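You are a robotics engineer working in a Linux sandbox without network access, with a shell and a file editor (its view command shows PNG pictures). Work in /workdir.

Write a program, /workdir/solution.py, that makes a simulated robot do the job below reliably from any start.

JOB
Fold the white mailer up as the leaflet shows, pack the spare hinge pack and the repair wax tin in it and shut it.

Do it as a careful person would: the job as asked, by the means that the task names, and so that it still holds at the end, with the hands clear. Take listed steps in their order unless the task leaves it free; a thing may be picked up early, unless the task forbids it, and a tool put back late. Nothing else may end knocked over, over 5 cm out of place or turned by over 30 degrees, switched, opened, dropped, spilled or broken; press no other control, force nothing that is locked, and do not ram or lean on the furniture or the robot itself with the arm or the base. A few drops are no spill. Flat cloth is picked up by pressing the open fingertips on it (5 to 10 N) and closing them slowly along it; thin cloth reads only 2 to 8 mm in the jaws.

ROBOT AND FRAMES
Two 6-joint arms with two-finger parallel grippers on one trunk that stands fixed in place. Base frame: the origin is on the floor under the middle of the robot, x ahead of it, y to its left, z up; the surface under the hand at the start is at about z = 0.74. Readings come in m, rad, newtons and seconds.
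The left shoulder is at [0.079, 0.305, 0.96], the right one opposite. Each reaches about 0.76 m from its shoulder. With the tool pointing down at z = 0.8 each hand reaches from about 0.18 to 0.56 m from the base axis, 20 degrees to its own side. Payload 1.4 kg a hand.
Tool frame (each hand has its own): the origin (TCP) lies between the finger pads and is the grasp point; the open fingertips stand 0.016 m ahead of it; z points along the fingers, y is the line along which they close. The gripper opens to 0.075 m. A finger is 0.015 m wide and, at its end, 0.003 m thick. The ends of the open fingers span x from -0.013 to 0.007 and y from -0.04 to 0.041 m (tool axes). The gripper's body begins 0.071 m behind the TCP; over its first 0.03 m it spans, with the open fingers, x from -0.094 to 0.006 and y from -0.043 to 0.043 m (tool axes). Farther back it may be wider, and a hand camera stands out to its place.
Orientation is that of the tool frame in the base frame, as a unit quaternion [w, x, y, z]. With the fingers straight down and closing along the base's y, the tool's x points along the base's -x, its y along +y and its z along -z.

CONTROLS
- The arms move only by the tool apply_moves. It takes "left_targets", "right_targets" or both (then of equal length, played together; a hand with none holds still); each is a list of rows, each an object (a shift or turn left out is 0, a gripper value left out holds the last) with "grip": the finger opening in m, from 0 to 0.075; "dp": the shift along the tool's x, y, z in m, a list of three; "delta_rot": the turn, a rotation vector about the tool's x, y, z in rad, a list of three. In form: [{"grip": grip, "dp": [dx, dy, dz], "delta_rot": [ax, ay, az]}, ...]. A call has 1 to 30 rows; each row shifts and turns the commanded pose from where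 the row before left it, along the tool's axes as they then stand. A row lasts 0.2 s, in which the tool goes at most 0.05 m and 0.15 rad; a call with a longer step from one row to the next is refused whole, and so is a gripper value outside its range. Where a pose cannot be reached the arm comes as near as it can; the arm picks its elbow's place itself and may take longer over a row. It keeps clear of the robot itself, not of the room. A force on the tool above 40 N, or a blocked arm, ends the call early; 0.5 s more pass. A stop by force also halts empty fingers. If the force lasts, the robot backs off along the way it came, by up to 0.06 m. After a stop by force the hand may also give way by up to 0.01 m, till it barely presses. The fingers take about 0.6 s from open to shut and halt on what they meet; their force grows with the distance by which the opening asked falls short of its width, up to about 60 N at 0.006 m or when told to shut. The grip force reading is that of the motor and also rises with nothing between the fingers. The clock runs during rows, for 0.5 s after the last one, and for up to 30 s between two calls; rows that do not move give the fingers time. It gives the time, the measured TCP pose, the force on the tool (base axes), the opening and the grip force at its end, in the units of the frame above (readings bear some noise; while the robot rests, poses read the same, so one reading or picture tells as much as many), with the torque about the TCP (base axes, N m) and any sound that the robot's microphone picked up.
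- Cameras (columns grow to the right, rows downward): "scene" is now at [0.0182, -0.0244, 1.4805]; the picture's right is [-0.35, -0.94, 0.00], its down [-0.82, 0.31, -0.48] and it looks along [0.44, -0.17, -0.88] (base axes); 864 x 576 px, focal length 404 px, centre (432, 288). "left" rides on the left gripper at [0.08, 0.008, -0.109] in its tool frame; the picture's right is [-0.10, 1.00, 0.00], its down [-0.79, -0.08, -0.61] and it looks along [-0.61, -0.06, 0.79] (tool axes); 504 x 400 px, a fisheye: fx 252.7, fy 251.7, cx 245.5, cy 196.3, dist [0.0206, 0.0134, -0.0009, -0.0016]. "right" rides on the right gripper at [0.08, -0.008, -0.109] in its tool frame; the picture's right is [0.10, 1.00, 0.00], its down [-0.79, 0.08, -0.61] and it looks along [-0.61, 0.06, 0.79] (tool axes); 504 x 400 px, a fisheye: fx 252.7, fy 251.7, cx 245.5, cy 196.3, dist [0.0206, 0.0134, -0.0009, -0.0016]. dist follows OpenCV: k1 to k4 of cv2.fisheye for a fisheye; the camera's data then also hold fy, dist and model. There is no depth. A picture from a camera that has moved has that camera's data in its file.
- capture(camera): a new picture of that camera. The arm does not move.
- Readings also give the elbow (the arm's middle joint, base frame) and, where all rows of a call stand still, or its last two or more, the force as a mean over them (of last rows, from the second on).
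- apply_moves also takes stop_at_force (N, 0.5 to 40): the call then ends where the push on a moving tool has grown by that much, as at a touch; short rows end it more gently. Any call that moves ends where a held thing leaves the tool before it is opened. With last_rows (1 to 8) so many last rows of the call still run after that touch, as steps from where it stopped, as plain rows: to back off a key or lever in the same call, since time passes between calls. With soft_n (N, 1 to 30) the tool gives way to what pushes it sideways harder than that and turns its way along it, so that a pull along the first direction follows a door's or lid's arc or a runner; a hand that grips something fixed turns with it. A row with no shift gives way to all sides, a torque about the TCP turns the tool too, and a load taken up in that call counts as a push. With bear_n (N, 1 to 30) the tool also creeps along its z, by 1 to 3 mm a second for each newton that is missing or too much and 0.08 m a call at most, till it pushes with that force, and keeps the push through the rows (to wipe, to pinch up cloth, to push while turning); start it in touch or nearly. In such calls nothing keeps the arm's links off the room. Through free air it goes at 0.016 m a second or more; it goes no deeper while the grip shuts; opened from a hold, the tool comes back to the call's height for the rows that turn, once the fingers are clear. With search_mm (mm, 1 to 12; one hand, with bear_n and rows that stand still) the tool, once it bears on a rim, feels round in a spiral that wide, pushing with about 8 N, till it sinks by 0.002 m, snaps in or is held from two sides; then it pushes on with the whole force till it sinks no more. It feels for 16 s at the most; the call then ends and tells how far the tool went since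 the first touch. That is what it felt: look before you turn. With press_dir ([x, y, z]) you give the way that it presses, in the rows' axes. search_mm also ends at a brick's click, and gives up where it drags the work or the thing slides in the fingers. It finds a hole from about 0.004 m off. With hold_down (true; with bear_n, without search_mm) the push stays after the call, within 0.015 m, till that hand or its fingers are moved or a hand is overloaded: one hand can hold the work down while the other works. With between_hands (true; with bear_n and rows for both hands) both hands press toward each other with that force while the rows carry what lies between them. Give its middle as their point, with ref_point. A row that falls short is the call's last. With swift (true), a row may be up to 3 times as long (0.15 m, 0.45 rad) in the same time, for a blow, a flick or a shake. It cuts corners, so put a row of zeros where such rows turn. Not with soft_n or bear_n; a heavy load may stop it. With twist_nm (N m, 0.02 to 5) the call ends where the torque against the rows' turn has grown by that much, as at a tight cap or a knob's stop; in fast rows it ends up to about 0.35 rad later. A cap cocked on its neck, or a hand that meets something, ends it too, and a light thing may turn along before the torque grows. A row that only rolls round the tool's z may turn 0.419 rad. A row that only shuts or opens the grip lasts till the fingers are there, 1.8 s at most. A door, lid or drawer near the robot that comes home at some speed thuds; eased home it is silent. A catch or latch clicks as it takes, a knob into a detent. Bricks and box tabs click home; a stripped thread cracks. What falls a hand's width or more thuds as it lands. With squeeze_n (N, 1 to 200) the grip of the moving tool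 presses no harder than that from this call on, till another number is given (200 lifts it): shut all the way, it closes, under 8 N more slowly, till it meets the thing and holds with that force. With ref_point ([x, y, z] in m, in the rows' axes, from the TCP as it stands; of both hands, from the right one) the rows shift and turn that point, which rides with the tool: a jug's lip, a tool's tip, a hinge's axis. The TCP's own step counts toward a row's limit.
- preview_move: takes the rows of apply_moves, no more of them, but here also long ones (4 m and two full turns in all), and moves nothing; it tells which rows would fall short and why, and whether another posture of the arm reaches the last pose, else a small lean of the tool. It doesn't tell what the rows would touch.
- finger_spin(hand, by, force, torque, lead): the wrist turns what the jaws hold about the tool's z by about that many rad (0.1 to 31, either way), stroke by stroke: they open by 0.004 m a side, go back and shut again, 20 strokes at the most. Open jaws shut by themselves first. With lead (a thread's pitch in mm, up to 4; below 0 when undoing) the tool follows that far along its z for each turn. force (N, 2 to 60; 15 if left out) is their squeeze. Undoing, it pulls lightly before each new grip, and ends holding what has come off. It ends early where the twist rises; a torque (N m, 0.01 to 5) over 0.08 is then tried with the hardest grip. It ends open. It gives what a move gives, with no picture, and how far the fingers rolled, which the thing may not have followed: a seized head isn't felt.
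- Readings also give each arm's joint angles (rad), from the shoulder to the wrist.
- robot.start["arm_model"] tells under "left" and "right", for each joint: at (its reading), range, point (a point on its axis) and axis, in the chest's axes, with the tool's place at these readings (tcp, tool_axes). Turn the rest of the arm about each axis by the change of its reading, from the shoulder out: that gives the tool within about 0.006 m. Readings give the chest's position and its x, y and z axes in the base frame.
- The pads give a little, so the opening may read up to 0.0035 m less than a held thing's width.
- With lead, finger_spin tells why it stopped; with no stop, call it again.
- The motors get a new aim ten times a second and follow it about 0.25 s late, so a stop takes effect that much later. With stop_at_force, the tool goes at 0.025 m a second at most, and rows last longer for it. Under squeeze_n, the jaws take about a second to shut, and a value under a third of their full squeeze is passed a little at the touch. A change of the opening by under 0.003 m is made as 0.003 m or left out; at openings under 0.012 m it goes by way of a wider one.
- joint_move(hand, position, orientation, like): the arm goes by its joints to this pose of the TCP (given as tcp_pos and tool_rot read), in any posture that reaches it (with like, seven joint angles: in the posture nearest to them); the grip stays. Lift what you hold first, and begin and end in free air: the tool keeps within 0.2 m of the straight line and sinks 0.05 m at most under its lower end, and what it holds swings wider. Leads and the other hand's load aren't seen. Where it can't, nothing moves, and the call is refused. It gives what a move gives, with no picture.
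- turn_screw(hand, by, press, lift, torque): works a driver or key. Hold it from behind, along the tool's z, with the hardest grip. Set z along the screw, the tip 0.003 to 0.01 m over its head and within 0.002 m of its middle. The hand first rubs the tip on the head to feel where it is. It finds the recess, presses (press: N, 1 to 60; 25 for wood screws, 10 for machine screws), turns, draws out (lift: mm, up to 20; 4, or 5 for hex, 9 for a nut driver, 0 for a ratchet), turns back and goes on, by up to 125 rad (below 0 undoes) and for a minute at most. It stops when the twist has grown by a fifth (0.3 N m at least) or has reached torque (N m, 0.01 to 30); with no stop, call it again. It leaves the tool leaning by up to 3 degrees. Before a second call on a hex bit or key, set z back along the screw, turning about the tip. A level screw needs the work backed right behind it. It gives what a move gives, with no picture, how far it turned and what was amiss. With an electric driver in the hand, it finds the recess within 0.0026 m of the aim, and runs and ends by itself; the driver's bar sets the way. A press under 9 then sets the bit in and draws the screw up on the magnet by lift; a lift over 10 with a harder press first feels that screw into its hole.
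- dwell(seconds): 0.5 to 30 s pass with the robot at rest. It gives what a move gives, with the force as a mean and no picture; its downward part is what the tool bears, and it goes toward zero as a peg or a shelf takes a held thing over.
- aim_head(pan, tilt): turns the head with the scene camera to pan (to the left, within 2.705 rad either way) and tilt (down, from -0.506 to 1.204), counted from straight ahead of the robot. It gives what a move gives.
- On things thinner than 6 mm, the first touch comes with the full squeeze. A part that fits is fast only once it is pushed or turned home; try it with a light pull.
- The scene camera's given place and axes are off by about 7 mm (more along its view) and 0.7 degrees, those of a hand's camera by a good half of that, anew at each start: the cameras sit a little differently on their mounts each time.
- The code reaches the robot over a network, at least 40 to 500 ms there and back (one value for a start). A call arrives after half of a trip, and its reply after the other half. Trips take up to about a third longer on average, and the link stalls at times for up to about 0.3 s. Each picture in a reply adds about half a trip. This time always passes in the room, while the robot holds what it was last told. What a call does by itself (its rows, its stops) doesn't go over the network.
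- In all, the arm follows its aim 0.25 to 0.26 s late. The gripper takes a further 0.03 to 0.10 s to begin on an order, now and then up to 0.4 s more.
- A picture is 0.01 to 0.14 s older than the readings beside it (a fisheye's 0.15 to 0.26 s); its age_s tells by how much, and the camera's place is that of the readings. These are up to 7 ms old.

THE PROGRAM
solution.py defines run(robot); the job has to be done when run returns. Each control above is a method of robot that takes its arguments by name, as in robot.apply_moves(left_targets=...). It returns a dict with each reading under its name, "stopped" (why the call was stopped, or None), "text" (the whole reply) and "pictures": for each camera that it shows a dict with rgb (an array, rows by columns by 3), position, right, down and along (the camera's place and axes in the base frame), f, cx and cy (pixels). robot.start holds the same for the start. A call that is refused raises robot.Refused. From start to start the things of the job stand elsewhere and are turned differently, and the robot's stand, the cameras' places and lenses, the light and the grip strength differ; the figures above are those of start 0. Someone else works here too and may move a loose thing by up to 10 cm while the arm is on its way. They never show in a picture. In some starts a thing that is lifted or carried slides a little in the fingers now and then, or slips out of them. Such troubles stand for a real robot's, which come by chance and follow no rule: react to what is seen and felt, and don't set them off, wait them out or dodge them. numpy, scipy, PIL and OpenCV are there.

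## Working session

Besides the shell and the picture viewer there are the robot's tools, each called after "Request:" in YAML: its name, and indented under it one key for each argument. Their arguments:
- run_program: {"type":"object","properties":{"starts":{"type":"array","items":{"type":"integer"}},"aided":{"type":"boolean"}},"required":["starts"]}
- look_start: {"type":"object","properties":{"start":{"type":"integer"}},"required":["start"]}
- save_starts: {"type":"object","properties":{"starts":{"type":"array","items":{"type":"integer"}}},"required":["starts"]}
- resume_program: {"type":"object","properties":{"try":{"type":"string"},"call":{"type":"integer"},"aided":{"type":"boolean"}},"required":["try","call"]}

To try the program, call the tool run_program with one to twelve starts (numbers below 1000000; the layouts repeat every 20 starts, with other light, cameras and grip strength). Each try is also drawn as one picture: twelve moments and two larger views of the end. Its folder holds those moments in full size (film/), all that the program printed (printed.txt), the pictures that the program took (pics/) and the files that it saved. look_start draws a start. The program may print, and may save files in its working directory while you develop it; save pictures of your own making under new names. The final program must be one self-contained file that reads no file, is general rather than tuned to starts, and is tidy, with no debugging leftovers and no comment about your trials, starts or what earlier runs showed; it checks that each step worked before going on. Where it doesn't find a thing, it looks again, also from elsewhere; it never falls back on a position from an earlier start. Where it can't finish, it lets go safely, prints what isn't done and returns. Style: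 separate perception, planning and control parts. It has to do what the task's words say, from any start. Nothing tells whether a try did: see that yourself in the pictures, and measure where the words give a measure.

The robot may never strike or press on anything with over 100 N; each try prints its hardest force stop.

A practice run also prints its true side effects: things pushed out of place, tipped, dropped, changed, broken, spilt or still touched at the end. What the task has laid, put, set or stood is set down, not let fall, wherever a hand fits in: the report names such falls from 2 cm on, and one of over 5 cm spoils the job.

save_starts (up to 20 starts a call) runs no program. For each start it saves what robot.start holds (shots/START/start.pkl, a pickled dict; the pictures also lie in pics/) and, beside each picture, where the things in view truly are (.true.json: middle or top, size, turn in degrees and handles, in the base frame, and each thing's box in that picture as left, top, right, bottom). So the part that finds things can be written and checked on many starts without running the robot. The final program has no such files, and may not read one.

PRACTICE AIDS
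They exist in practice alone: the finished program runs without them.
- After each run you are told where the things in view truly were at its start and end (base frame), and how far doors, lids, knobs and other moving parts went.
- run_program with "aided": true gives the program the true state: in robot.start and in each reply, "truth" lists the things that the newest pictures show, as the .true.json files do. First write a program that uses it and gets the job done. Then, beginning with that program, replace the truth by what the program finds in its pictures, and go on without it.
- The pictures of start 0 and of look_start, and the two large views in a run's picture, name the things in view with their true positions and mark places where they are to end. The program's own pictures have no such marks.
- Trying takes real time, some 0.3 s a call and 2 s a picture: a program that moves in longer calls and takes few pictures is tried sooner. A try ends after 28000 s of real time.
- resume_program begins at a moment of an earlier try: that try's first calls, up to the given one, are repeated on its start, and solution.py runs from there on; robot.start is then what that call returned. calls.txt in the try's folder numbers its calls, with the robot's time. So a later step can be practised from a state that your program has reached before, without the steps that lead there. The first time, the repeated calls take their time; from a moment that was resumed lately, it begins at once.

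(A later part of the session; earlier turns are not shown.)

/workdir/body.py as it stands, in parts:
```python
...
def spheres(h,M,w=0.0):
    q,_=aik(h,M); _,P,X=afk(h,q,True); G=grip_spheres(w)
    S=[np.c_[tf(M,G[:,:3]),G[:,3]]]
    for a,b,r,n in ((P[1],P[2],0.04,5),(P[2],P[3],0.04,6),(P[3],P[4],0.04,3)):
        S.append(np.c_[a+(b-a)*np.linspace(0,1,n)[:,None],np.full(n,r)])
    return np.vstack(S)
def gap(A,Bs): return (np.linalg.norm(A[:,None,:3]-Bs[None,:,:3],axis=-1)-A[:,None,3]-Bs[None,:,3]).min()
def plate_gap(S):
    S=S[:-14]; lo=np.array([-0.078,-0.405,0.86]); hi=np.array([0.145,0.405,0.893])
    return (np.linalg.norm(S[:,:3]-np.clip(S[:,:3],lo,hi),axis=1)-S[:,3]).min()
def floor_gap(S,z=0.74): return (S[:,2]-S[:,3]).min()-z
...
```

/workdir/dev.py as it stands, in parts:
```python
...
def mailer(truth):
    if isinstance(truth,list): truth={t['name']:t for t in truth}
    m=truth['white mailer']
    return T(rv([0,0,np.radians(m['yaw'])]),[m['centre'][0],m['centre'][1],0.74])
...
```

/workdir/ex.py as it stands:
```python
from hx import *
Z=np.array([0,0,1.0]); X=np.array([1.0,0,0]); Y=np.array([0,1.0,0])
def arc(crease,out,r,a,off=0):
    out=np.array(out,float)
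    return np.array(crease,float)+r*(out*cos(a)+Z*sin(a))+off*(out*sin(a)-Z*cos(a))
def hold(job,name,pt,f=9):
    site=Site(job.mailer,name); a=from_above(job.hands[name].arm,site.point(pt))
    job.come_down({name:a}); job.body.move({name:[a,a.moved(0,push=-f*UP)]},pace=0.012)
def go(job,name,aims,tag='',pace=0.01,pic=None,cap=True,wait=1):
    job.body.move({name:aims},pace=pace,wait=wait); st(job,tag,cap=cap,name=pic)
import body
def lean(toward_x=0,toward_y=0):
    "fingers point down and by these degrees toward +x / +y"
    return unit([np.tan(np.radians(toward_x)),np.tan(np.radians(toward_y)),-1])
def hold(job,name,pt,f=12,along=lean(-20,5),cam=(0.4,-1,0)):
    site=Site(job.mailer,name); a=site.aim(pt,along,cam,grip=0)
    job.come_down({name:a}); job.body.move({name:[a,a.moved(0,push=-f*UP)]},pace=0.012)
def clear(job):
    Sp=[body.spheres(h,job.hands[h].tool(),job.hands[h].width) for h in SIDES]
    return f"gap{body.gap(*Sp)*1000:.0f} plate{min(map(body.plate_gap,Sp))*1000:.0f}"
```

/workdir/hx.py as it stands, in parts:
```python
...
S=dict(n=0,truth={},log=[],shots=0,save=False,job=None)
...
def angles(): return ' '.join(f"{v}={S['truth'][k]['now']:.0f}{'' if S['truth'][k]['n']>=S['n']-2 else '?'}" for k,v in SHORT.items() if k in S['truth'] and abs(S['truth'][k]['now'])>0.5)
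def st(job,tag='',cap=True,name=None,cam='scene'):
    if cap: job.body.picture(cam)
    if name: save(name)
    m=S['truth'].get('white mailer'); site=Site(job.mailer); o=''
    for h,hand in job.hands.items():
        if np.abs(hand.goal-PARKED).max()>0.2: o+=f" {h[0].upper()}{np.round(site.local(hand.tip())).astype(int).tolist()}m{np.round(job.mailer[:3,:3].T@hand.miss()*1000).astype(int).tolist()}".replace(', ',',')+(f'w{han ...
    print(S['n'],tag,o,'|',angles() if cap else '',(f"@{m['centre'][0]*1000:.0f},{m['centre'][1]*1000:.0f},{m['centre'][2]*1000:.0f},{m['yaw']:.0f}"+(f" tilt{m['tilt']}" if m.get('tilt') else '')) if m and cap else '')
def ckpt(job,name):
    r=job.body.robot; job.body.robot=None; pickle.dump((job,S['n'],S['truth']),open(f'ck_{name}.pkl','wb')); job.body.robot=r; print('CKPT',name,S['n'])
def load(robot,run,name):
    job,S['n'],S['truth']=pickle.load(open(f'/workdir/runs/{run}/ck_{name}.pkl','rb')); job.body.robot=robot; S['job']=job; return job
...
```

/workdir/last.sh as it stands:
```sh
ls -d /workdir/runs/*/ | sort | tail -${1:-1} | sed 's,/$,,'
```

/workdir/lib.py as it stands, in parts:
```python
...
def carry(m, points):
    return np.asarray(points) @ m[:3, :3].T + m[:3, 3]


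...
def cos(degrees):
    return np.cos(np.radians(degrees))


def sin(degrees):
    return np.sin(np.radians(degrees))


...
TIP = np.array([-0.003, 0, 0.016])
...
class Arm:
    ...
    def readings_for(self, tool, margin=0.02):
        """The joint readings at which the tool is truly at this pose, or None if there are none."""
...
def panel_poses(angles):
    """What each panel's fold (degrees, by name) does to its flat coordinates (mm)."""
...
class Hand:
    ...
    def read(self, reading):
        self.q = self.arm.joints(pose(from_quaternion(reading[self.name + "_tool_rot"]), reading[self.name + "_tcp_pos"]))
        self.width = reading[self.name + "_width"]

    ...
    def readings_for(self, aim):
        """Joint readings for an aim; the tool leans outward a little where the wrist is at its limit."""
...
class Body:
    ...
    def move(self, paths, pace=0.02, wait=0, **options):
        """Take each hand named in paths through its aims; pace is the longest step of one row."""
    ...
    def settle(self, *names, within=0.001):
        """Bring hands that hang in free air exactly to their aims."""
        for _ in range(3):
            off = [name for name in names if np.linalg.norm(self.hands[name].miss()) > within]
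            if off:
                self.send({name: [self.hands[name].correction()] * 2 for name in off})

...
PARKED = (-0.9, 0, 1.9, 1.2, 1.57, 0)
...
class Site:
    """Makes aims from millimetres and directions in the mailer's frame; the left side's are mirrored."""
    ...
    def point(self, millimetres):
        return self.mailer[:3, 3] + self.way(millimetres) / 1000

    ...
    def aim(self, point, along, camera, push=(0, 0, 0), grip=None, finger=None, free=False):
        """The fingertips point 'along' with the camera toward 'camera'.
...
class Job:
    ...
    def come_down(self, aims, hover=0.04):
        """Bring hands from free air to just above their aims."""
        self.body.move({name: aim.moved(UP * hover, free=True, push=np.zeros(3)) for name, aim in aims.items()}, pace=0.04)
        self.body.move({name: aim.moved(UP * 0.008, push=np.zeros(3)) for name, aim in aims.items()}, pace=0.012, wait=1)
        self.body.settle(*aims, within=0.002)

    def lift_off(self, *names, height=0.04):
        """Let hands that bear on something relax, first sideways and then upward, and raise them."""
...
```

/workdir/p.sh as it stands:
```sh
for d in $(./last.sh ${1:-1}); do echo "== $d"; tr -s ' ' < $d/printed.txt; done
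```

Request:
resume_program:
  try: "024_start11"
  call: 88
  aided: true

```text
start 11: the program ran to its end; ended at 223 s after 28 calls; force stops 0; side effects: spares box is still touched; picture: runs/029_start11/film.png
truly, at the start (base frame, m): white mailer middle [0.395, 0.06, 0.741], turned -97.0 degrees; spare hinge pack middle [0.352, 0.373, 0.75], turned -128.0 degrees; white mailer inside top [0.399, 0.06, 0.743], turned -97.0 degrees; repair wax tin middle [0.491, -0.223, 0.749], turned -63.0 degrees; white mailer left front ear middle [0.315, 0.207, 0.741], turned to -0.0 degrees (shut 90.0, open 0.0); white mailer front wall middle [0.297, 0.073, 0.741], turned to 0.0 degrees (shut 90.0, open 0.0); white mailer left outer wall middle [0.413, 0.2, 0.741], turned to 0.0 degrees (shut 90.0, open 0.0); white mailer left wall top middle [0.418, 0.236, 0.741], turned to 0.0 degrees (shut 90.0, open 0.0); white mailer left inner wall middle [0.422, 0.271, 0.741], turned to 0.0 degrees (shut 90.0, open 0.0); white mailer left back ear middle [0.509, 0.181, 0.741], turned to 0.0 degrees (shut 90.0, open 0.0); white mailer right front ear middle [0.28, -0.061, 0.741], turned to -0.0 degrees (shut 90.0, open 0.0); white mailer back wall middle [0.493, 0.048, 0.741], turned to -0.0 degrees (shut 90.0, open 0.0); white mailer right outer wall middle [0.376, -0.079, 0.741], turned to 0.0 degrees (shut 90.0, open 0.0); white mailer right inner wall middle [0.367, -0.15, 0.741], turned to 0.0 degrees (shut 90.0, open 0.0); white mailer right wall top middle [0.372, -0.115, 0.741], turned to 0.0 degrees (shut 90.0, open 0.0); white mailer right back ear middle [0.474, -0.086, 0.741], turned to 0.0 degrees (shut 90.0, open 0.0)
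truly, at the end (base frame, m): white mailer middle [0.359, -0.006, 0.741], turned -88.0 degrees; spare hinge pack middle [0.416, 0.424, 0.75], turned -124.0 degrees; white mailer inside top [0.363, -0.006, 0.743], turned -88.0 degrees; white mailer back wall middle [0.458, -0.003, 0.742], turned to 0.0 degrees (shut 90.0, open 0.0); white mailer left outer wall middle [0.354, 0.135, 0.742], turned to 0.0 degrees (shut 90.0, open 0.0); white mailer left back ear middle [0.452, 0.132, 0.742], turned to 0.1 degrees (shut 90.0, open 0.0); white mailer front wall middle [0.261, -0.01, 0.741], turned to -0.0 degrees (shut 90.0, open 0.0); white mailer right front ear middle [0.266, -0.144, 0.742], turned to 0.0 degrees (shut 90.0, open 0.0); white mailer left wall top middle [0.353, 0.171, 0.742], turned to -0.0 degrees (shut 90.0, open 0.0); white mailer left front ear middle [0.257, 0.125, 0.742], turned to 0.0 degrees (shut 90.0, open 0.0); white mailer right outer wall middle [0.364, -0.147, 0.742], turned to 0.0 degrees (shut 90.0, open 0.0); white mailer lid middle [0.556, 0.001, 0.742], turned to -0.0 degrees (shut 90.0, open 0.0); white mailer left inner wall middle [0.352, 0.206, 0.742], turned to 0.0 degrees (shut 90.0, open 0.0); white mailer right back ear middle [0.462, -0.138, 0.742], turned to 0.1 degrees (shut 90.0, open 0.0); white mailer left lid wing middle [0.553, 0.122, 0.742], turned to 0.0 degrees (shut 90.0, open 0.0); white mailer right wall top middle [0.366, -0.183, 0.742], turned to 0.0 degrees (shut 90.0, open 0.0)
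truly, parts that move: white mailer left front ear turns from 90 (shut) to 0 (open) degrees: -0 at the start, -0 to -0 on the way, 0 at the end; white mailer front wall turns from 90 (shut) to 0 (open) degrees: 0 at the start, 0 to 8.8 on the way, -0 at the end; white mailer left outer wall turns from 90 (shut) to 0 (open) degrees: 0 at the start, 0 to 0.1 on the way, 0 at the end; white mailer left wall top turns from 90 (shut) to 0 (open) degrees: 0 at the start, 0 to 0 on the way, -0 at the end; white mailer left inner wall turns from 90 (shut) to 0 (open) degrees: 0 at the start, 0 to 0 on the way, 0 at the end; white mailer left back ear turns from 90 (shut) to 0 (open) degrees: 0 at the start, 0 to 0.1 on the way, 0.1 at the end; white mailer right front ear turns from 90 (shut) to 0 (open) degrees: -0 at the start, -0 to -0 on the way, 0 at the end; white mailer back wall turns from 90 (shut) to 0 (open) degrees: -0 at the start, -0 to -0 on the way, 0 at the end
```

```bash
cd /workdir && sh p.sh | sed 's/L\[[^|]*|/|/' | awk '/^ [0-9-]/{printf "%s\n",$0;next}{printf "%s",$0}'
```

```text
== /workdir/runs/029_start1195 hold | @354,-6,741,-90--- 0 9 0104 in R[70,-127,1]m[5,7,1] | F=1 @357,-6,741,-89106 3 R[70,-126,3]m[5,8,-1] | F=4 @357,-6,741,-89 4.1 [-6.9, -0.8, -4.8]
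108 6 R[70,-126,5]m[5,9,-2] | F=5 @357,-6,741,-89 4.9 [-6.7, -0.4, -4.7]
110 9 R[70,-125,8]m[5,8,-3] | F=7 @358,-6,741,-89 7.2 [-8.3, -1.2, -5.3]
112 12 R[70,-125,9]m[5,8,-4] | F=9 @358,-6,741,-89 8.8 [-6.9, -1.0, -5.5]
114 16 R[68,-114,16]m[3,18,-2] | @359,-6,741,-88 -0.0 [-1.9, -0.8, -3.9]
116 rest R[67,-111,86]m[-1,3,1] | @359,-6,741,-88 
```

```bash
cd /workdir && cat > solution.py <<'E'
import sys; sys.path.insert(0,'/workdir')
from ex import *
@guard
def run(robot):
    job=load(robot,'024_start11','flat'); S_=Site(job.mailer,'right'); R='right'
    hold(job,'left',(30,30,3),20); st(job,'hold')
    c=(65,-66.4,1.5); out=-Y
    for z0,N,tilt in ((0,7,7),):
        print('---',z0,N,tilt)
        A=lambda p,push=(0,0,0),l=0,w=0.06: S_.aim(p,lean(-l,tilt),X,push=push,grip=w,finger=-Y)
        first=A((65,-137,z0)); job.come_down({R:first})
        job.body.move({R:first},pace=0.004,wait=1); job.body.settle(R)
        go(job,R,A((65,-132,z0),(0,N,0)),'in')
        for a in (3,6,9,12,16,20,25,30,40,50,60,75,90):
            d=out*cos(a)+Z*sin(a); t=-out*sin(a)+Z*cos(a)
            go(job,R,A(arc(c,out,66,a)+(z0-1.5)*Z*(a<60),-d*N*(1 if a<40 else .5)+2*t,l=np.clip((a-50)/2,0,20)),a,wait=0,pace=0.008); print('     ',S['truth']['front wall']['now'],S['last']['right_wrist_force'])
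            if S['truth']['front wall']['now']<a-12: break
        job.lift_off(R,height=0.07); st(job,'rest')
E
```

```text
(no output)
```

Request:
resume_program:
  try: "024_start11"
  call: 88
  aided: true

```text
start 11: the program ran to its end; ended at 217 s after 23 calls; force stops 0; side effects: spares box is still touched; picture: runs/030_start11/film.png
truly, at the start (base frame, m): white mailer middle [0.395, 0.06, 0.741], turned -97.0 degrees; spare hinge pack middle [0.352, 0.373, 0.75], turned -128.0 degrees; white mailer inside top [0.399, 0.06, 0.743], turned -97.0 degrees; repair wax tin middle [0.491, -0.223, 0.749], turned -63.0 degrees; white mailer left front ear middle [0.315, 0.207, 0.741], turned to -0.0 degrees (shut 90.0, open 0.0); white mailer front wall middle [0.297, 0.073, 0.741], turned to 0.0 degrees (shut 90.0, open 0.0); white mailer left outer wall middle [0.413, 0.2, 0.741], turned to 0.0 degrees (shut 90.0, open 0.0); white mailer left wall top middle [0.418, 0.236, 0.741], turned to 0.0 degrees (shut 90.0, open 0.0); white mailer left inner wall middle [0.422, 0.271, 0.741], turned to 0.0 degrees (shut 90.0, open 0.0); white mailer left back ear middle [0.509, 0.181, 0.741], turned to 0.0 degrees (shut 90.0, open 0.0); white mailer right front ear middle [0.28, -0.061, 0.741], turned to -0.0 degrees (shut 90.0, open 0.0); white mailer back wall middle [0.493, 0.048, 0.741], turned to -0.0 degrees (shut 90.0, open 0.0); white mailer right outer wall middle [0.376, -0.079, 0.741], turned to 0.0 degrees (shut 90.0, open 0.0); white mailer right inner wall middle [0.367, -0.15, 0.741], turned to 0.0 degrees (shut 90.0, open 0.0); white mailer right wall top middle [0.372, -0.115, 0.741], turned to 0.0 degrees (shut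 90.0, open 0.0); white mailer right back ear middle [0.474, -0.086, 0.741], turned to 0.0 degrees (shut 90.0, open 0.0)
truly, at the end (base frame, m): white mailer middle [0.357, -0.007, 0.741], turned -89.0 degrees; spare hinge pack middle [0.416, 0.424, 0.75], turned -124.0 degrees; white mailer inside top [0.361, -0.007, 0.743], turned -89.0 degrees; white mailer back wall middle [0.456, -0.004, 0.741], turned to -0.0 degrees (shut 90.0, open 0.0); white mailer left outer wall middle [0.354, 0.134, 0.742], turned to 0.0 degrees (shut 90.0, open 0.0); white mailer left back ear middle [0.451, 0.13, 0.742], turned to 0.1 degrees (shut 90.0, open 0.0); white mailer front wall middle [0.258, -0.009, 0.741], turned to -0.0 degrees (shut 90.0, open 0.0); white mailer right front ear middle [0.262, -0.144, 0.742], turned to 0.0 degrees (shut 90.0, open 0.0); white mailer left wall top middle [0.353, 0.17, 0.742], turned to -0.0 degrees (shut 90.0, open 0.0); white mailer right outer wall middle [0.36, -0.148, 0.742], turned to 0.0 degrees (shut 90.0, open 0.0); white mailer left front ear middle [0.256, 0.126, 0.742], turned to 0.0 degrees (shut 90.0, open 0.0); white mailer lid middle [0.553, -0.002, 0.741], turned to 0.0 degrees (shut 90.0, open 0.0); white mailer left inner wall middle [0.352, 0.205, 0.742], turned to 0.0 degrees (shut 90.0, open 0.0); white mailer right wall top middle [0.361, -0.183, 0.742], turned to 0.0 degrees (shut 90.0, open 0.0); white mailer right back ear middle [0.458, -0.139, 0.742], turned to 0.1 degrees (shut 90.0, open 0.0); white mailer left lid wing middle [0.552, 0.119, 0.742], turned to 0.0 degrees (shut 90.0, open 0.0)
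truly, parts that move: white mailer left front ear turns from 90 (shut) to 0 (open) degrees: -0 at the start, -0 to -0 on the way, 0 at the end; white mailer front wall turns from 90 (shut) to 0 (open) degrees: 0 at the start, 0 to 8.3 on the way, -0 at the end; white mailer left outer wall turns from 90 (shut) to 0 (open) degrees: 0 at the start, 0 to 0 on the way, 0 at the end; white mailer left wall top turns from 90 (shut) to 0 (open) degrees: 0 at the start, 0 to 0 on the way, -0 at the end; white mailer left inner wall turns from 90 (shut) to 0 (open) degrees: 0 at the start, 0 to 0 on the way, 0 at the end; white mailer left back ear turns from 90 (shut) to 0 (open) degrees: 0 at the start, 0 to 0.1 on the way, 0.1 at the end; white mailer right front ear turns from 90 (shut) to 0 (open) degrees: -0 at the start, -0 to -0 on the way, 0 at the end; white mailer back wall turns from 90 (shut) to 0 (open) degrees: -0 at the start, -0 to -0 on the way, -0 at the end
```

```bash
cd /workdir && sh p.sh | sed 's/L\[[^|]*|/|/' | awk '/^ [0-9-]/{printf "%s\n",$0;next}{printf "%s",$0}'
```

```text
== /workdir/runs/030_start1193 hold | @354,-6,741,-90--- 0 7 799 in R[66,-128,1]m[1,4,1]w60.7 | @355,-6,741,-90101 3 R[66,-128,3]m[1,5,-1]w60.7 | F=2 @355,-6,741,-90 2.2 [-5.6, 0.6, -3.3]
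103 6 R[67,-127,5]m[2,5,-2]w60.7 | F=3 @356,-6,741,-89 3.4 [-6.4, -0.3, -5.1]
105 9 R[67,-126,8]m[2,6,-2]w60.5 | F=6 @356,-6,741,-89 6.1 [-7.1, -0.7, -4.6]
107 12 R[68,-125,10]m[3,6,-3]w60.5 | F=8 @356,-7,741,-89 8.3 [-5.9, -0.4, -4.8]
109 16 R[59,-98,24]m[-6,32,6]w60.1 | @357,-7,741,-89 -0.0 [-0.4, 0.8, -1.5]
111 rest R[56,-97,93]m[-2,1,0]w60.1 | @357,-7,741,-89 
```

```bash
cd /workdir
cat >> ex.py <<'E'
def F(job,h='right'): return np.round(job.mailer[:3,:3].T@S['last'][h+'_wrist_force'],1)
def go(job,name,aims,tag='',pace=0.01,pic=None,cap=True,wait=1):
    job.body.move({name:aims},pace=pace,wait=wait); st(job,f'{tag} F{F(job,name).tolist()}'.replace(', ',','),cap=cap,name=pic,only=name)
E
python - <<'E'
s=open('/workdir/hx.py').read()
s=s.replace("def st(job,tag='',cap=True,name=None,cam='scene'):","def st(job,tag='',cap=True,name=None,cam='scene',only=None):").replace("if np.abs(hand.goal-PARKED).max()>0.2:","if np.abs(hand.goal-PARKED).max()>0.2 and only in (None,h):")
s=s.replace(">0.5)",">1.5)")
open('/workdir/hx.py','w').write(s)
E
cat > solution.py <<'E'
import sys; sys.path.insert(0,'/workdir')
from ex import *
@guard
def run(robot):
    job=load(robot,'024_start11','flat'); S_=Site(job.mailer,'right'); R='right'
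    hold(job,'left',(30,20,3),18); st(job,'hold')
    c=(104.8,-98,1.5); out=X; N=6
    A=lambda p,push=(0,0,0),w=0.05,l=-7: S_.aim(p,lean(l,-10),-Y,push=push,grip=w,finger=X)
    first=A((172,-98,1)); job.come_down({R:first}); print(clear(job))
    job.body.move({R:first},pace=0.004,wait=1); job.body.settle(R)
    go(job,R,A((168,-98,1),(-N,0,0)),'in')
    for a in (5,10,15,20,30,45,60):
        d=out*cos(a)+Z*sin(a); t=-out*sin(a)+Z*cos(a)
        go(job,R,A(arc(c,out,63.3,a)-0.5*Z,-d*N*(1 if a<25 else 0.6 if a<50 else 0.2)+1*t),a,wait=0,pace=0.008)
        if S['truth']['right front ear']['now']<a-12: return
    go(job,R,A((125,-105,45),l=0),'up')
    go(job,R,A((107,-112,38),l=0),'90'); print(clear(job))
    P=lambda a,w,l,push=(0,0,0): S_.aim(arc((104.8,-66.4,1.5),-Y,58,39+a),lean(0,l),-Y,grip=w,push=push)
    job.hands[R].at=TIP.copy()
    go(job,R,A((106.5,-112,38),l=0,w=0.008),'near',pic='p0')
    go(job,R,P(0,0.0,-10),'pinch',wait=3); print(S['last']['right_gripper_force']); ckpt(job,'pinched')
    for a in (8,16,25,35,50,65,80,90):
        go(job,R,P(a,0.0,-10-a/6),a,pace=0.008,pic=f'p{a}'); print('   ',clear(job))
E
```

```text
(no output)
```

Request:
resume_program:
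  try: "024_start11"
  call: 88
  aided: true

```text
start 11: the program ran to its end; ended at 238 s after 50 calls; force stops 0; side effects: spares box is still touched; picture: runs/031_start11/film.png
truly, at the start (base frame, m): white mailer middle [0.395, 0.06, 0.741], turned -97.0 degrees; spare hinge pack middle [0.352, 0.373, 0.75], turned -128.0 degrees; white mailer inside top [0.399, 0.06, 0.743], turned -97.0 degrees; repair wax tin middle [0.491, -0.223, 0.749], turned -63.0 degrees; white mailer left front ear middle [0.315, 0.207, 0.741], turned to -0.0 degrees (shut 90.0, open 0.0); white mailer front wall middle [0.297, 0.073, 0.741], turned to 0.0 degrees (shut 90.0, open 0.0); white mailer left outer wall middle [0.413, 0.2, 0.741], turned to 0.0 degrees (shut 90.0, open 0.0); white mailer left wall top middle [0.418, 0.236, 0.741], turned to 0.0 degrees (shut 90.0, open 0.0); white mailer left inner wall middle [0.422, 0.271, 0.741], turned to 0.0 degrees (shut 90.0, open 0.0); white mailer left back ear middle [0.509, 0.181, 0.741], turned to 0.0 degrees (shut 90.0, open 0.0); white mailer right front ear middle [0.28, -0.061, 0.741], turned to -0.0 degrees (shut 90.0, open 0.0); white mailer back wall middle [0.493, 0.048, 0.741], turned to -0.0 degrees (shut 90.0, open 0.0); white mailer right outer wall middle [0.376, -0.079, 0.741], turned to 0.0 degrees (shut 90.0, open 0.0); white mailer right inner wall middle [0.367, -0.15, 0.741], turned to 0.0 degrees (shut 90.0, open 0.0); white mailer right wall top middle [0.372, -0.115, 0.741], turned to 0.0 degrees (shut 90.0, open 0.0); white mailer right back ear middle [0.474, -0.086, 0.741], turned to 0.0 degrees (shut 90.0, open 0.0)
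truly, at the end (base frame, m): white mailer middle [0.353, -0.002, 0.741], turned -93.0 degrees; spare hinge pack middle [0.416, 0.424, 0.75], turned -124.0 degrees; white mailer inside top [0.357, -0.002, 0.743], turned -93.0 degrees; repair wax tin middle [0.403, -0.443, 0.749], turned -94.0 degrees; white mailer right outer wall middle [0.345, -0.143, 0.742], turned to 0.0 degrees (shut 90.0, open 0.0); white mailer right wall top middle [0.343, -0.179, 0.742], turned to 0.0 degrees (shut 90.0, open 0.0); white mailer right front ear middle [0.248, -0.128, 0.755], turned to 27.2 degrees (shut 90.0, open 0.0); white mailer back wall middle [0.452, -0.007, 0.742], turned to 0.0 degrees (shut 90.0, open 0.0); white mailer left outer wall middle [0.361, 0.139, 0.742], turned to 0.0 degrees (shut 90.0, open 0.0); white mailer right inner wall middle [0.341, -0.214, 0.742], turned to 0.0 degrees (shut 90.0, open 0.0); white mailer front wall middle [0.255, 0.004, 0.741], turned to -0.0 degrees (shut 90.0, open 0.0); white mailer left back ear middle [0.458, 0.127, 0.742], turned to 0.1 degrees (shut 90.0, open 0.0); white mailer right back ear middle [0.443, -0.142, 0.742], turned to 0.1 degrees (shut 90.0, open 0.0); white mailer left wall top middle [0.363, 0.175, 0.742], turned to -0.0 degrees (shut 90.0, open 0.0); white mailer left front ear middle [0.263, 0.138, 0.742], turned to 0.2 degrees (shut 90.0, open 0.0); white mailer left inner wall middle [0.365, 0.21, 0.742], turned to 0.0 degrees (shut 90.0, open 0.0)
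truly, parts that move: white mailer left front ear turns from 90 (shut) to 0 (open) degrees: -0 at the start, -0 to 0.2 on the way, 0.2 at the end; white mailer front wall turns from 90 (shut) to 0 (open) degrees: 0 at the start, -0.1 to 0 on the way, -0 at the end; white mailer left outer wall turns from 90 (shut) to 0 (open) degrees: 0 at the start, 0 to 0 on the way, 0 at the end; white mailer left wall top turns from 90 (shut) to 0 (open) degrees: 0 at the start, 0 to 0 on the way, -0 at the end; white mailer left inner wall turns from 90 (shut) to 0 (open) degrees: 0 at the start, 0 to 0 on the way, 0 at the end; white mailer left back ear turns from 90 (shut) to 0 (open) degrees: 0 at the start, 0 to 0.1 on the way, 0.1 at the end; white mailer right front ear turns from 90 (shut) to 0 (open) degrees: -0 at the start, -0 to 57.5 on the way, 27.2 at the end; white mailer back wall turns from 90 (shut) to 0 (open) degrees: -0 at the start, -0 to -0 on the way, 0 at the end
```

```bash
cd /workdir && sh p.sh
```

```text
== /workdir/runs/031_start11
93 hold L[-32,19,5]m[-2,-1,1] | @354,-6,741,-90
gap127 plate22
100 in F[8.3,-3.1,3.6] R[166,-98,1]m[-2,0,0]w50.4 | @354,-6,741,-90
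102 5 F[7.8,-0.4,-3.5] R[166,-98,2]m[-2,0,-4]w50.6 | @354,-6,741,-90
104 10 F[7.7,0.9,-2.8] R[165,-98,8]m[-2,0,-4]w50.6 | rfe=6 @354,-6,741,-90
106 15 F[7.6,0.5,-2.6] R[165,-98,12]m[-1,0,-5]w50.6 | rfe=10 @354,-5,741,-90
108 20 F[8.6,-0.2,-2.1] R[163,-98,17]m[-1,0,-5]w50.6 | rfe=15 @354,-5,741,-90
110 30 F[6.1,1.0,-2.3] R[160,-98,29]m[0,0,-4]w50.4 | rfe=26 @354,-5,741,-90
112 45 F[6.0,1.6,-1.2] R[152,-98,42]m[3,0,-4]w50.4 | rfe=40 @354,-5,741,-90
114 60 F[3.0,-0.7,0.1] R[139,-99,54]m[3,-1,-2]w50.2 | rfe=58 @354,-5,741,-90
116 up F[6.3,-1.2,4.4] R[146,-100,47]m[21,5,2]w50.4 | rfe=48 @354,-5,741,-90
118 90 F[11.6,2.4,8.6] R[145,-100,46]m[38,12,8]w50.8 | rfe=46 @354,-5,741,-90
gap84 plate29
120 near F[-2.9,2.7,-1.9] R[114,-109,32]m[8,3,-6]w7.3 | rfe=27 @353,-2,741,-93
122 pinch F[-3.0,3.2,-1.4] R[111,-108,32]m[6,3,-7] | rfe=27 @353,-2,741,-93
38.5
CKPT pinched 122
124 8 F[1.6,-3.2,0.2] R[106,-108,43]m[1,-2,-1] | rfe=27 @353,-2,741,-93
 gap86 plate37
126 16 F[2.0,-3.3,0.6] R[105,-102,46]m[1,-2,-3] | rfe=27 @353,-2,741,-93
 gap82 plate47
128 25 F[1.6,-4.5,0.9] R[105,-94,51]m[1,-2,-3] | rfe=27 @353,-2,741,-93
 gap79 plate59
130 35 F[2.9,-4.2,1.2] R[106,-85,55]m[1,-2,-2] | rfe=27 @353,-2,741,-93
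 gap77 plate74
132 50 F[2.2,-4.7,0.4] R[105,-69,57]m[0,-1,-2] | rfe=27 @353,-2,741,-93
 gap69 plate95
134 65 F[1.8,-4.8,0.8] R[105,-53,54]m[0,-1,-3] | rfe=27 @353,-2,741,-93
 gap63 plate110
136 80 F[2.8,-4.7,0.1] R[107,-40,49]m[2,-2,-3] | rfe=27 @353,-2,741,-93
 gap63 plate110
138 90 F[2.5,-6.1,0.3] R[106,-31,43]m[2,-1,-3] | rfe=27 @353,-2,741,-93
 gap64 plate110
 
```

```bash
cd /workdir && cat > solution.py <<'E'
import sys; sys.path.insert(0,'/workdir')
from ex import *
@guard
def run(robot):
    job=load(robot,'024_start11','flat'); S_=Site(job.mailer,'right'); R='right'
    hold(job,'left',(30,20,3),18); st(job,'hold')
    c=(104.8,-98,1.5); out=X; N=5
    A=lambda p,push=(0,0,0),w=0.07,l=-7: S_.aim(p,lean(l,-10),-Y,push=push,grip=w,finger=X)
    first=A((172,-98,1)); job.come_down({R:first})
    job.body.move({R:first},pace=0.004,wait=1); job.body.settle(R)
    path=[A((168,-98,1),(-N,0,0))]
    for a in (5,10,20,30,45,60,75):
        d=out*cos(a)+Z*sin(a); t=-out*sin(a)+Z*cos(a)
        path.append(A(arc(c,out,63.3,a)-0.5*Z,-d*N*(1 if a<25 else 0.6 if a<50 else 0.4)+1*t))
    go(job,R,path,'pried',pace=0.008)
    go(job,R,[A((125,-98,70)),A((150,-98,65)),A((173,-105,45))],'off')
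    go(job,R,[A((173,-108,20),l=0)],'down')
    go(job,R,[A((150,-110,30),l=0,w=0.06),A((130,-112,38),l=0,w=0.04),A((106.5,-112,38),l=0,w=0.012)],'90'); print(clear(job))
    P=lambda a,w,l,push=(0,0,0): S_.aim(arc((104.8,-66.4,1.5),-Y,58,39+a),lean(0,l),-Y,grip=w,push=push)
    go(job,R,P(0,0.0,-10),'pinch',wait=3); print(S['last']['right_gripper_force']); ckpt(job,'pinched')
    for a in (8,16,25,35,50,65,80,90,100,110):
        go(job,R,P(a,0.0,-10-a/6),a,pace=0.008,pic=f'p{a}')
E
```

```text
(no output)
```

Request:
resume_program:
  try: "024_start11"
  call: 88
  aided: true

```text
start 11: the program ran to its end; ended at 236 s after 40 calls; force stops 0; side effects: spares box is still touched; spares box right front ear is still touched; picture: runs/032_start11/film.png
truly, at the start (base frame, m): white mailer middle [0.395, 0.06, 0.741], turned -97.0 degrees; spare hinge pack middle [0.352, 0.373, 0.75], turned -128.0 degrees; white mailer inside top [0.399, 0.06, 0.743], turned -97.0 degrees; repair wax tin middle [0.491, -0.223, 0.749], turned -63.0 degrees; white mailer left front ear middle [0.315, 0.207, 0.741], turned to -0.0 degrees (shut 90.0, open 0.0); white mailer front wall middle [0.297, 0.073, 0.741], turned to 0.0 degrees (shut 90.0, open 0.0); white mailer left outer wall middle [0.413, 0.2, 0.741], turned to 0.0 degrees (shut 90.0, open 0.0); white mailer left wall top middle [0.418, 0.236, 0.741], turned to 0.0 degrees (shut 90.0, open 0.0); white mailer left inner wall middle [0.422, 0.271, 0.741], turned to 0.0 degrees (shut 90.0, open 0.0); white mailer left back ear middle [0.509, 0.181, 0.741], turned to 0.0 degrees (shut 90.0, open 0.0); white mailer right front ear middle [0.28, -0.061, 0.741], turned to -0.0 degrees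 (shut 90.0, open 0.0); white mailer back wall middle [0.493, 0.048, 0.741], turned to -0.0 degrees (shut 90.0, open 0.0); white mailer right outer wall middle [0.376, -0.079, 0.741], turned to 0.0 degrees (shut 90.0, open 0.0); white mailer right inner wall middle [0.367, -0.15, 0.741], turned to 0.0 degrees (shut 90.0, open 0.0); white mailer right wall top middle [0.372, -0.115, 0.741], turned to 0.0 degrees (shut 90.0, open 0.0); white mailer right back ear middle [0.474, -0.086, 0.741], turned to 0.0 degrees (shut 90.0, open 0.0)
truly, at the end (base frame, m): white mailer middle [0.37, -0.013, 0.741], turned -83.0 degrees; spare hinge pack middle [0.416, 0.424, 0.75], turned -124.0 degrees; white mailer inside top [0.374, -0.012, 0.743], turned -83.0 degrees; repair wax tin middle [0.403, -0.443, 0.749], turned -94.0 degrees; white mailer right front ear middle [0.305, -0.127, 0.783], turned to 90.5 degrees (shut 90.0, open 0.0); white mailer back wall middle [0.468, 0.0, 0.742], turned to 0.0 degrees (shut 90.0, open 0.0); white mailer left outer wall middle [0.351, 0.127, 0.742], turned to 0.3 degrees (shut 90.0, open 0.0); white mailer right outer wall middle [0.388, -0.153, 0.742], turned to 0.0 degrees (shut 90.0, open 0.0); white mailer front wall middle [0.276, -0.025, 0.758], turned to 29.8 degrees (shut 90.0, open 0.0); white mailer right wall top middle [0.392, -0.188, 0.742], turned to 0.0 degrees (shut 90.0, open 0.0); white mailer left back ear middle [0.449, 0.134, 0.742], turned to 0.3 degrees (shut 90.0, open 0.0); white mailer left wall top middle [0.347, 0.163, 0.742], turned to -0.0 degrees (shut 90.0, open 0.0); white mailer left front ear middle [0.259, 0.109, 0.757], turned to 0.0 degrees (shut 90.0, open 0.0); white mailer right inner wall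 middle [0.397, -0.223, 0.742], turned to 0.0 degrees (shut 90.0, open 0.0); white mailer left inner wall middle [0.342, 0.198, 0.742], turned to 0.0 degrees (shut 90.0, open 0.0); white mailer lid middle [0.564, 0.012, 0.742], turned to -0.0 degrees (shut 90.0, open 0.0)
truly, parts that move: white mailer left front ear turns from 90 (shut) to 0 (open) degrees: -0 at the start, -0 to -0 on the way, 0 at the end; white mailer front wall turns from 90 (shut) to 0 (open) degrees: 0 at the start, 0 to 29.8 on the way, 29.8 at the end; white mailer left outer wall turns from 90 (shut) to 0 (open) degrees: 0 at the start, 0 to 0.3 on the way, 0.3 at the end; white mailer left wall top turns from 90 (shut) to 0 (open) degrees: 0 at the start, 0 to 0 on the way, -0 at the end; white mailer left inner wall turns from 90 (shut) to 0 (open) degrees: 0 at the start, 0 to 0 on the way, 0 at the end; white mailer left back ear turns from 90 (shut) to 0 (open) degrees: 0 at the start, 0 to 0.3 on the way, 0.3 at the end; white mailer right front ear turns from 90 (shut) to 0 (open) degrees: -0 at the start, -0 to 91.8 on the way, 90.5 at the end; white mailer back wall turns from 90 (shut) to 0 (open) degrees: -0 at the start, -0 to -0 on the way, 0 at the end
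```

```bash
cd /workdir && sh p.sh
```

```text
== /workdir/runs/032_start11
93 hold L[-33,17,4]m[-3,-3,1] | @354,-6,741,-90
100 pried F[4.8,-2.7,3.5] R[124,-98,61]m[3,0,-1]w70.6 | rfe=72 @354,-6,741,-90
102 off F[-2.1,1.9,-1.0] R[174,-105,42]m[1,0,-3]w70.3 | rfe=35 @354,-6,741,-90
104 down F[2.0,-2.8,0.8] R[174,-107,18]m[1,1,-2]w70.3 | rfe=35 @354,-6,741,-90
106 90 F[3.6,-1.2,1.0] R[112,-113,37]m[5,-1,-1]w11.5 | rfe=86 @354,-6,741,-90
gap84 plate26
108 pinch F[-3.3,1.8,-0.2] R[106,-113,37]m[1,-1,-1]w2.1 | rfe=90 @354,-6,741,-90
53.1
CKPT pinched 108
110 8 F[1.9,-5.4,-1.4] R[106,-112,38]m[1,-6,-6]w2.1 | F=2 rfe=90 @354,-6,741,-90
112 16 F[1.3,-5.5,-5.0] R[107,-109,40]m[2,-9,-9]w2.1 | F=4 rfe=90 @355,-6,741,-90
114 25 F[2.0,-5.8,-6.7] R[111,-102,42]m[6,-10,-12]w2.1 | F=6 rfe=91 @358,-7,742,-88
116 35 F[3.6,-7.7,-8.3] R[114,-96,44]m[9,-13,-13]w2.1 | F=8 rfe=91 @360,-9,742,-87
118 50 F[4.3,-9.0,-6.4] R[119,-85,47]m[14,-17,-13]w2.1 | F=12 rfe=91 @365,-11,742,-85
120 65 F[5.3,-9.8,-5.1] R[122,-75,48]m[17,-23,-10]w2.3 | F=16 rfe=92 @368,-12,742,-83
122 80 F[5.3,-11.8,-1.8] R[123,-69,50]m[18,-30,-2]w2.3 | F=20 rfe=92 @369,-13,741,-83
124 90 F[4.5,-12.9,-0.7] R[123,-65,51]m[18,-35,4]w2.3 | F=24 rfe=91 @369,-13,741,-83
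126 100 F[5.6,-14.2,0.5] R[123,-62,51]m[18,-39,12]w2.3 | F=26 rfe=91 @370,-13,741,-83
128 110 F[4.3,-13.8,3.5] R[123,-58,52]m[18,-41,21]w2.3 | F=30 rfe=90 @370,-13,741,-83
 
```

```bash
cd /workdir && cat >> ex.py <<'E'
def crease_torque(job,h,point):
    r=S['last']; Rm=job.mailer[:3,:3].T
    return np.round(Rm@(np.array(r[h+'_ft_torque'])+np.cross(np.array(r[h+'_tcp_pos'])-Site(job.mailer).point(point),r[h+'_wrist_force'])),2)
E
cat > solution.py <<'E'
import sys; sys.path.insert(0,'/workdir')
from ex import *
@guard
def run(robot):
    job=load(robot,'032_start11','pinched'); S_=Site(job.mailer,'right'); R='right'
    P=lambda a,w,l,push=(0,0,0): S_.aim(arc((104.8,-66.4,1.5),-Y,58,39+a),lean(0,l),-Y,grip=w,push=push)
    for a in (5,10,15,20,26,32,38,44):
        go(job,R,P(a,0.0,-10-a),a,pace=0.008,pic=f'p{a}'); print('    ',crease_torque(job,R,(105,-66.4,1.5))[0])
    go(job,R,P(44,0.012,-54),'open',wait=3);print('    ',crease_torque(job,R,(105,-66.4,1.5))[0])
    go(job,R,P(46,0.012,-56),'free');print('    ',crease_torque(job,R,(105,-66.4,1.5))[0])
E
```

```text
(no output)
```

Request:
resume_program:
  try: "032_start11"
  call: 108
  aided: true

```text
start 11: the program ran to its end; ended at 235 s after 18 calls; force stops 0; side effects: spares box is still touched; spares box right front ear is still touched; picture: runs/033_start11/film.png
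truly, at the start (base frame, m): white mailer middle [0.395, 0.06, 0.741], turned -97.0 degrees; spare hinge pack middle [0.352, 0.373, 0.75], turned -128.0 degrees; white mailer inside top [0.399, 0.06, 0.743], turned -97.0 degrees; repair wax tin middle [0.491, -0.223, 0.749], turned -63.0 degrees; white mailer left front ear middle [0.315, 0.207, 0.741], turned to -0.0 degrees (shut 90.0, open 0.0); white mailer front wall middle [0.297, 0.073, 0.741], turned to 0.0 degrees (shut 90.0, open 0.0); white mailer left outer wall middle [0.413, 0.2, 0.741], turned to 0.0 degrees (shut 90.0, open 0.0); white mailer left wall top middle [0.418, 0.236, 0.741], turned to 0.0 degrees (shut 90.0, open 0.0); white mailer left inner wall middle [0.422, 0.271, 0.741], turned to 0.0 degrees (shut 90.0, open 0.0); white mailer left back ear middle [0.509, 0.181, 0.741], turned to 0.0 degrees (shut 90.0, open 0.0); white mailer right front ear middle [0.28, -0.061, 0.741], turned to -0.0 degrees (shut 90.0, open 0.0); white mailer back wall middle [0.493, 0.048, 0.741], turned to -0.0 degrees (shut 90.0, open 0.0); white mailer right outer wall middle [0.376, -0.079, 0.741], turned to 0.0 degrees (shut 90.0, open 0.0); white mailer right inner wall middle [0.367, -0.15, 0.741], turned to 0.0 degrees (shut 90.0, open 0.0); white mailer right wall top middle [0.372, -0.115, 0.741], turned to 0.0 degrees (shut 90.0, open 0.0); white mailer right back ear middle [0.474, -0.086, 0.741], turned to 0.0 degrees (shut 90.0, open 0.0)
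truly, at the end (base frame, m): white mailer middle [0.359, -0.008, 0.741], turned -87.0 degrees; spare hinge pack middle [0.416, 0.424, 0.75], turned -124.0 degrees; white mailer inside top [0.363, -0.008, 0.743], turned -87.0 degrees; repair wax tin middle [0.403, -0.443, 0.749], turned -94.0 degrees; white mailer right front ear middle [0.277, -0.119, 0.779], turned to 87.2 degrees (shut 90.0, open 0.0); white mailer back wall middle [0.459, -0.003, 0.741], turned to 0.0 degrees (shut 90.0, open 0.0); white mailer left outer wall middle [0.353, 0.133, 0.742], turned to 0.0 degrees (shut 90.0, open 0.0); white mailer right outer wall middle [0.366, -0.149, 0.742], turned to 0.0 degrees (shut 90.0, open 0.0); white mailer front wall middle [0.262, -0.013, 0.751], turned to 17.3 degrees (shut 90.0, open 0.0); white mailer right wall top middle [0.368, -0.185, 0.742], turned to 0.0 degrees (shut 90.0, open 0.0); white mailer left back ear middle [0.451, 0.131, 0.742], turned to 0.1 degrees (shut 90.0, open 0.0); white mailer left wall top middle [0.351, 0.169, 0.742], turned to -0.0 degrees (shut 90.0, open 0.0); white mailer left front ear middle [0.257, 0.122, 0.751], turned to 0.0 degrees (shut 90.0, open 0.0); white mailer right inner wall middle [0.37, -0.22, 0.742], turned to 0.0 degrees (shut 90.0, open 0.0); white mailer left inner wall middle [0.349, 0.204, 0.742], turned to 0.0 degrees (shut 90.0, open 0.0); white mailer right back ear middle [0.464, -0.138, 0.742], turned to 0.1 degrees (shut 90.0, open 0.0)
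truly, parts that move: white mailer left front ear turns from 90 (shut) to 0 (open) degrees: -0 at the start, -0 to -0 on the way, 0 at the end; white mailer front wall turns from 90 (shut) to 0 (open) degrees: 0 at the start, 0 to 34.6 on the way, 17.3 at the end; white mailer left outer wall turns from 90 (shut) to 0 (open) degrees: 0 at the start, 0 to 0 on the way, 0 at the end; white mailer left wall top turns from 90 (shut) to 0 (open) degrees: 0 at the start, 0 to 0 on the way, -0 at the end; white mailer left inner wall turns from 90 (shut) to 0 (open) degrees: 0 at the start, 0 to 0 on the way, 0 at the end; white mailer left back ear turns from 90 (shut) to 0 (open) degrees: 0 at the start, 0 to 0.1 on the way, 0.1 at the end; white mailer right front ear turns from 90 (shut) to 0 (open) degrees: -0 at the start, -0 to 90.6 on the way, 87.2 at the end; white mailer back wall turns from 90 (shut) to 0 (open) degrees: -0 at the start, -0 to -0 on the way, 0 at the end
```

```bash
cd /workdir && sh p.sh
```

```text
== /workdir/runs/033_start11
110 5 F[1.8,-4.9,0.8] R[106,-110,41]m[1,-2,-1]w2.1 | F=5 rfe=90 @354,-6,741,-90
 0.42
112 10 F[1.2,-4.5,1.2] R[106,-107,44]m[1,-2,-1]w2.1 | F=10 rfe=90 @354,-6,741,-90
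 0.44
114 15 F[2.2,-5.2,0.8] R[106,-103,47]m[1,-2,-1]w2.1 | F=15 rfe=90 @354,-6,741,-90
 0.6
116 20 F[1.6,-6.3,1.2] R[106,-98,50]m[1,-2,-1]w2.1 | F=20 rfe=90 @354,-6,741,-90
 0.68
118 26 F[1.4,-7.3,2.5] R[106,-93,53]m[1,-2,-1]w2.1 | F=26 rfe=90 @354,-6,741,-90
 0.72
120 32 F[2.1,-7.2,1.3] R[106,-87,55]m[1,-2,-1]w2.1 | F=32 rfe=91 @354,-6,741,-90
 0.73
122 38 F[3.3,-7.5,-3.9] R[110,-81,56]m[5,-2,-2]w2.1 | F=34 rfe=88 @357,-7,741,-89
 0.48
124 44 F[4.4,-7.3,1.7] R[115,-76,56]m[10,-2,-3]w2.1 | F=35 rfe=85 @359,-8,741,-87
 0.72
126 open F[3.1,-4.3,1.8] R[110,-74,57]m[5,0,-2]w12.2 | F=17 rfe=87 @359,-8,741,-87
 0.25
TROUBLE 126 the right hand can't reach [ 0.285 -0.105 0.799] ['run:10', 'go:23', 'move:610', '<genexpr>:610', 'rows_needed:540']
 
```

```bash
cd /workdir
cat >> ex.py <<'E'
def PP(name,**ang): return panel_poses({k.replace('_',' '):v for k,v in ang.items()})[name]
def ride(site,M,p,along,cam,**k): return site.aim(carry(M,np.array(p,float)),M[:3,:3]@np.array(along,float),M[:3,:3]@np.array(cam,float),**k)
def chk(job,h,aims,other=None,tag=''):
    o=[]
    for a in aims:
        q=job.hands[h].arm.readings_for(a.tool,0.0)
        if q is None: o.append('--'); continue
        Sp=body.spheres(h,a.tool,a.grip or 0); m=np.minimum(q-JOINT_LOW,JOINT_HIGH-q)
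        o.append(f"q{m.argmin()+1}:{m.min():.2f}/p{body.plate_gap(Sp)*1000:.0f}/f{body.floor_gap(Sp)*1000:.0f}"+(f"/g{body.gap(Sp,body.spheres(OTHER[h],other.tool))*1000:.0f}" if other else ''))
    print(tag,*o)
def offline():
    class R: pass
    job,_,_=pickle.load(open('/workdir/runs/024_start11/ck_flat.pkl','rb')); job.mailer=WORK_PLACE
    for h in SIDES: job.hands[h].arm.errors=Arm.USUAL.copy()
    return job
E
cat > /tmp/j.py <<'E'
import sys; sys.path.insert(0,'/workdir')
from ex import *
job=offline(); s=Site(job.mailer); R='right'
H=Site(job.mailer,'left').aim((45,-20,3),lean(-20,5),(0.4,-1,0))
for e in (45,60):
  for pre in (15,25,35):
    chk(job,R,[ride(s,PP('right back ear',back=b,right_back_ear=e),(135,105,1.5),(-cos(pre),-sin(pre),0),-Y) for b in (0,20,40,60,75,90)],H,f'back e{e} pre{pre}')
for e in (45,60,75):
  for pre in (5,15):
    chk(job,R,[ride(s,PP('right front ear',front=b,right_front_ear=e),(135,-100,1.5),(-cos(pre),-sin(pre),0),-Y) for b in (0,20,30,40,50,60)],H,f'front e{e} pre{pre}')
H=Site(job.mailer,'left').aim((215,0,3),lean(-20,5),(0.4,-1,0))
for cam in (Z,Y,-Y):
  for tilt in (60,75):
    chk(job,R,[s.aim(carry(PP('back',back=b),[100,215,-8]),lean(-tilt),cam) for b in (35,45,60,90,120,150,165)],H,f'push cam{cam} t{tilt}')
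E
python /tmp/j.py
```

```text
back e45 pre15 q4:0.30/p236/f20/g173 q5:0.78/p192/f32/g164 q5:0.84/p157/f40/g156 q3:0.62/p145/f30/g152 q3:0.40/p148/f-4/g151 --
back e45 pre25 -- q4:0.54/p216/f32/g164 q5:0.87/p173/f41/g156 q3:0.80/p145/f44/g149 q3:0.52/p141/f25/g144 q4:0.26/p124/f-10/g144
back e45 pre35 -- q4:0.12/p243/f32/g164 q4:0.79/p194/f41/g156 q5:0.99/p153/f44/g142 q3:0.68/p136/f43/g134 q3:0.41/p137/f19/g133
back e60 pre15 q4:0.29/p236/f26/g164 q4:0.93/p181/f38/g146 q3:0.96/p136/f45/g137 q3:0.55/p115/f45/g134 q3:0.32/p119/f4/g135 --
back e60 pre25 -- q4:0.59/p206/f38/g149 q5:1.13/p153/f45/g136 q3:0.73/p115/f47/g128 q3:0.45/p111/f33/g126 q4:0.14/p96/f-10/g129
back e60 pre35 -- q4:0.21/p234/f38/g152 q4:0.86/p174/f45/g135 q3:0.94/p125/f47/g124 q3:0.61/p105/f44/g117 q3:0.36/p110/f19/g117
front e45 pre5 q3:0.60/p4/f20/g169 q5:0.69/p54/f27/g166 q4:0.66/p84/f15/g169 q4:0.43/p114/f1/g170 q4:0.20/p143/f-13/g169 --
front e45 pre15 q5:0.72/p31/f20/g156 q4:0.60/p82/f12/g158 q4:0.36/p110/f-2/g163 q4:0.12/p138/f-17/g167 -- --
front e60 pre5 q3:0.65/p4/f26/g141 q4:0.80/p70/f36/g136 q4:0.56/p103/f36/g138 q4:0.32/p136/f20/g139 q4:0.07/p158/f3/g139 --
front e60 pre15 q3:0.85/p32/f26/g130 q4:0.55/p97/f33/g131 q4:0.30/p129/f17/g134 q4:0.06/p153/f1/g137 -- --
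front e75 pre5 q3:0.77/p10/f30/g111 q4:0.65/p82/f39/g104 q4:0.42/p117/f42/g106 q4:0.17/p150/f34/g106 -- --
front e75 pre15 q4:0.90/p39/f30/g103 q4:0.43/p109/f39/g103 q4:0.19/p143/f32/g104 -- -- --
push cam[0. 0. 1.] t60 q6:0.40/p358/f44/g314 q6:0.40/p342/f65/g306 q6:0.39/p313/f90/g296 q6:0.37/p240/f115/g284 q6:0.34/p164/f100/g286 q6:0.30/p106/f49/g301 q6:0.29/p93/f14/g310
push cam[0. 0. 1.] t75 q5:0.22/p358/f13/g314 q5:0.22/p342/f34/g306 q5:0.22/p313/f60/g296 q5:0.22/p240/f85/g284 q5:0.22/p164/f69/g286 q5:0.22/p108/f18/g302 q5:0.23/p102/f-16/g311
push cam[0. 1. 0.] t60 -- -- -- -- -- -- --
push cam[0. 1. 0.] t75 -- -- -- -- -- -- --
push cam[-0. -1. -0.] t60 q5:0.49/p286/f75/g313 q5:0.49/p271/f96/g306 q5:0.49/p244/f122/g296 q5:0.49/p179/f146/g284 q5:0.49/p103/f131/g285 q5:0.50/p34/f80/g301 q5:0.50/p17/f45/g310
push cam[-0. -1. -0.] t75 q5:0.22/p286/f59/g314 q5:0.22/p270/f80/g307 q5:0.22/p241/f105/g296 q5:0.23/p171/f130/g284 q5:0.23/p94/f115/g286 q5:0.23/p34/f64/g302 q5:0.23/p31/f29/g311
```

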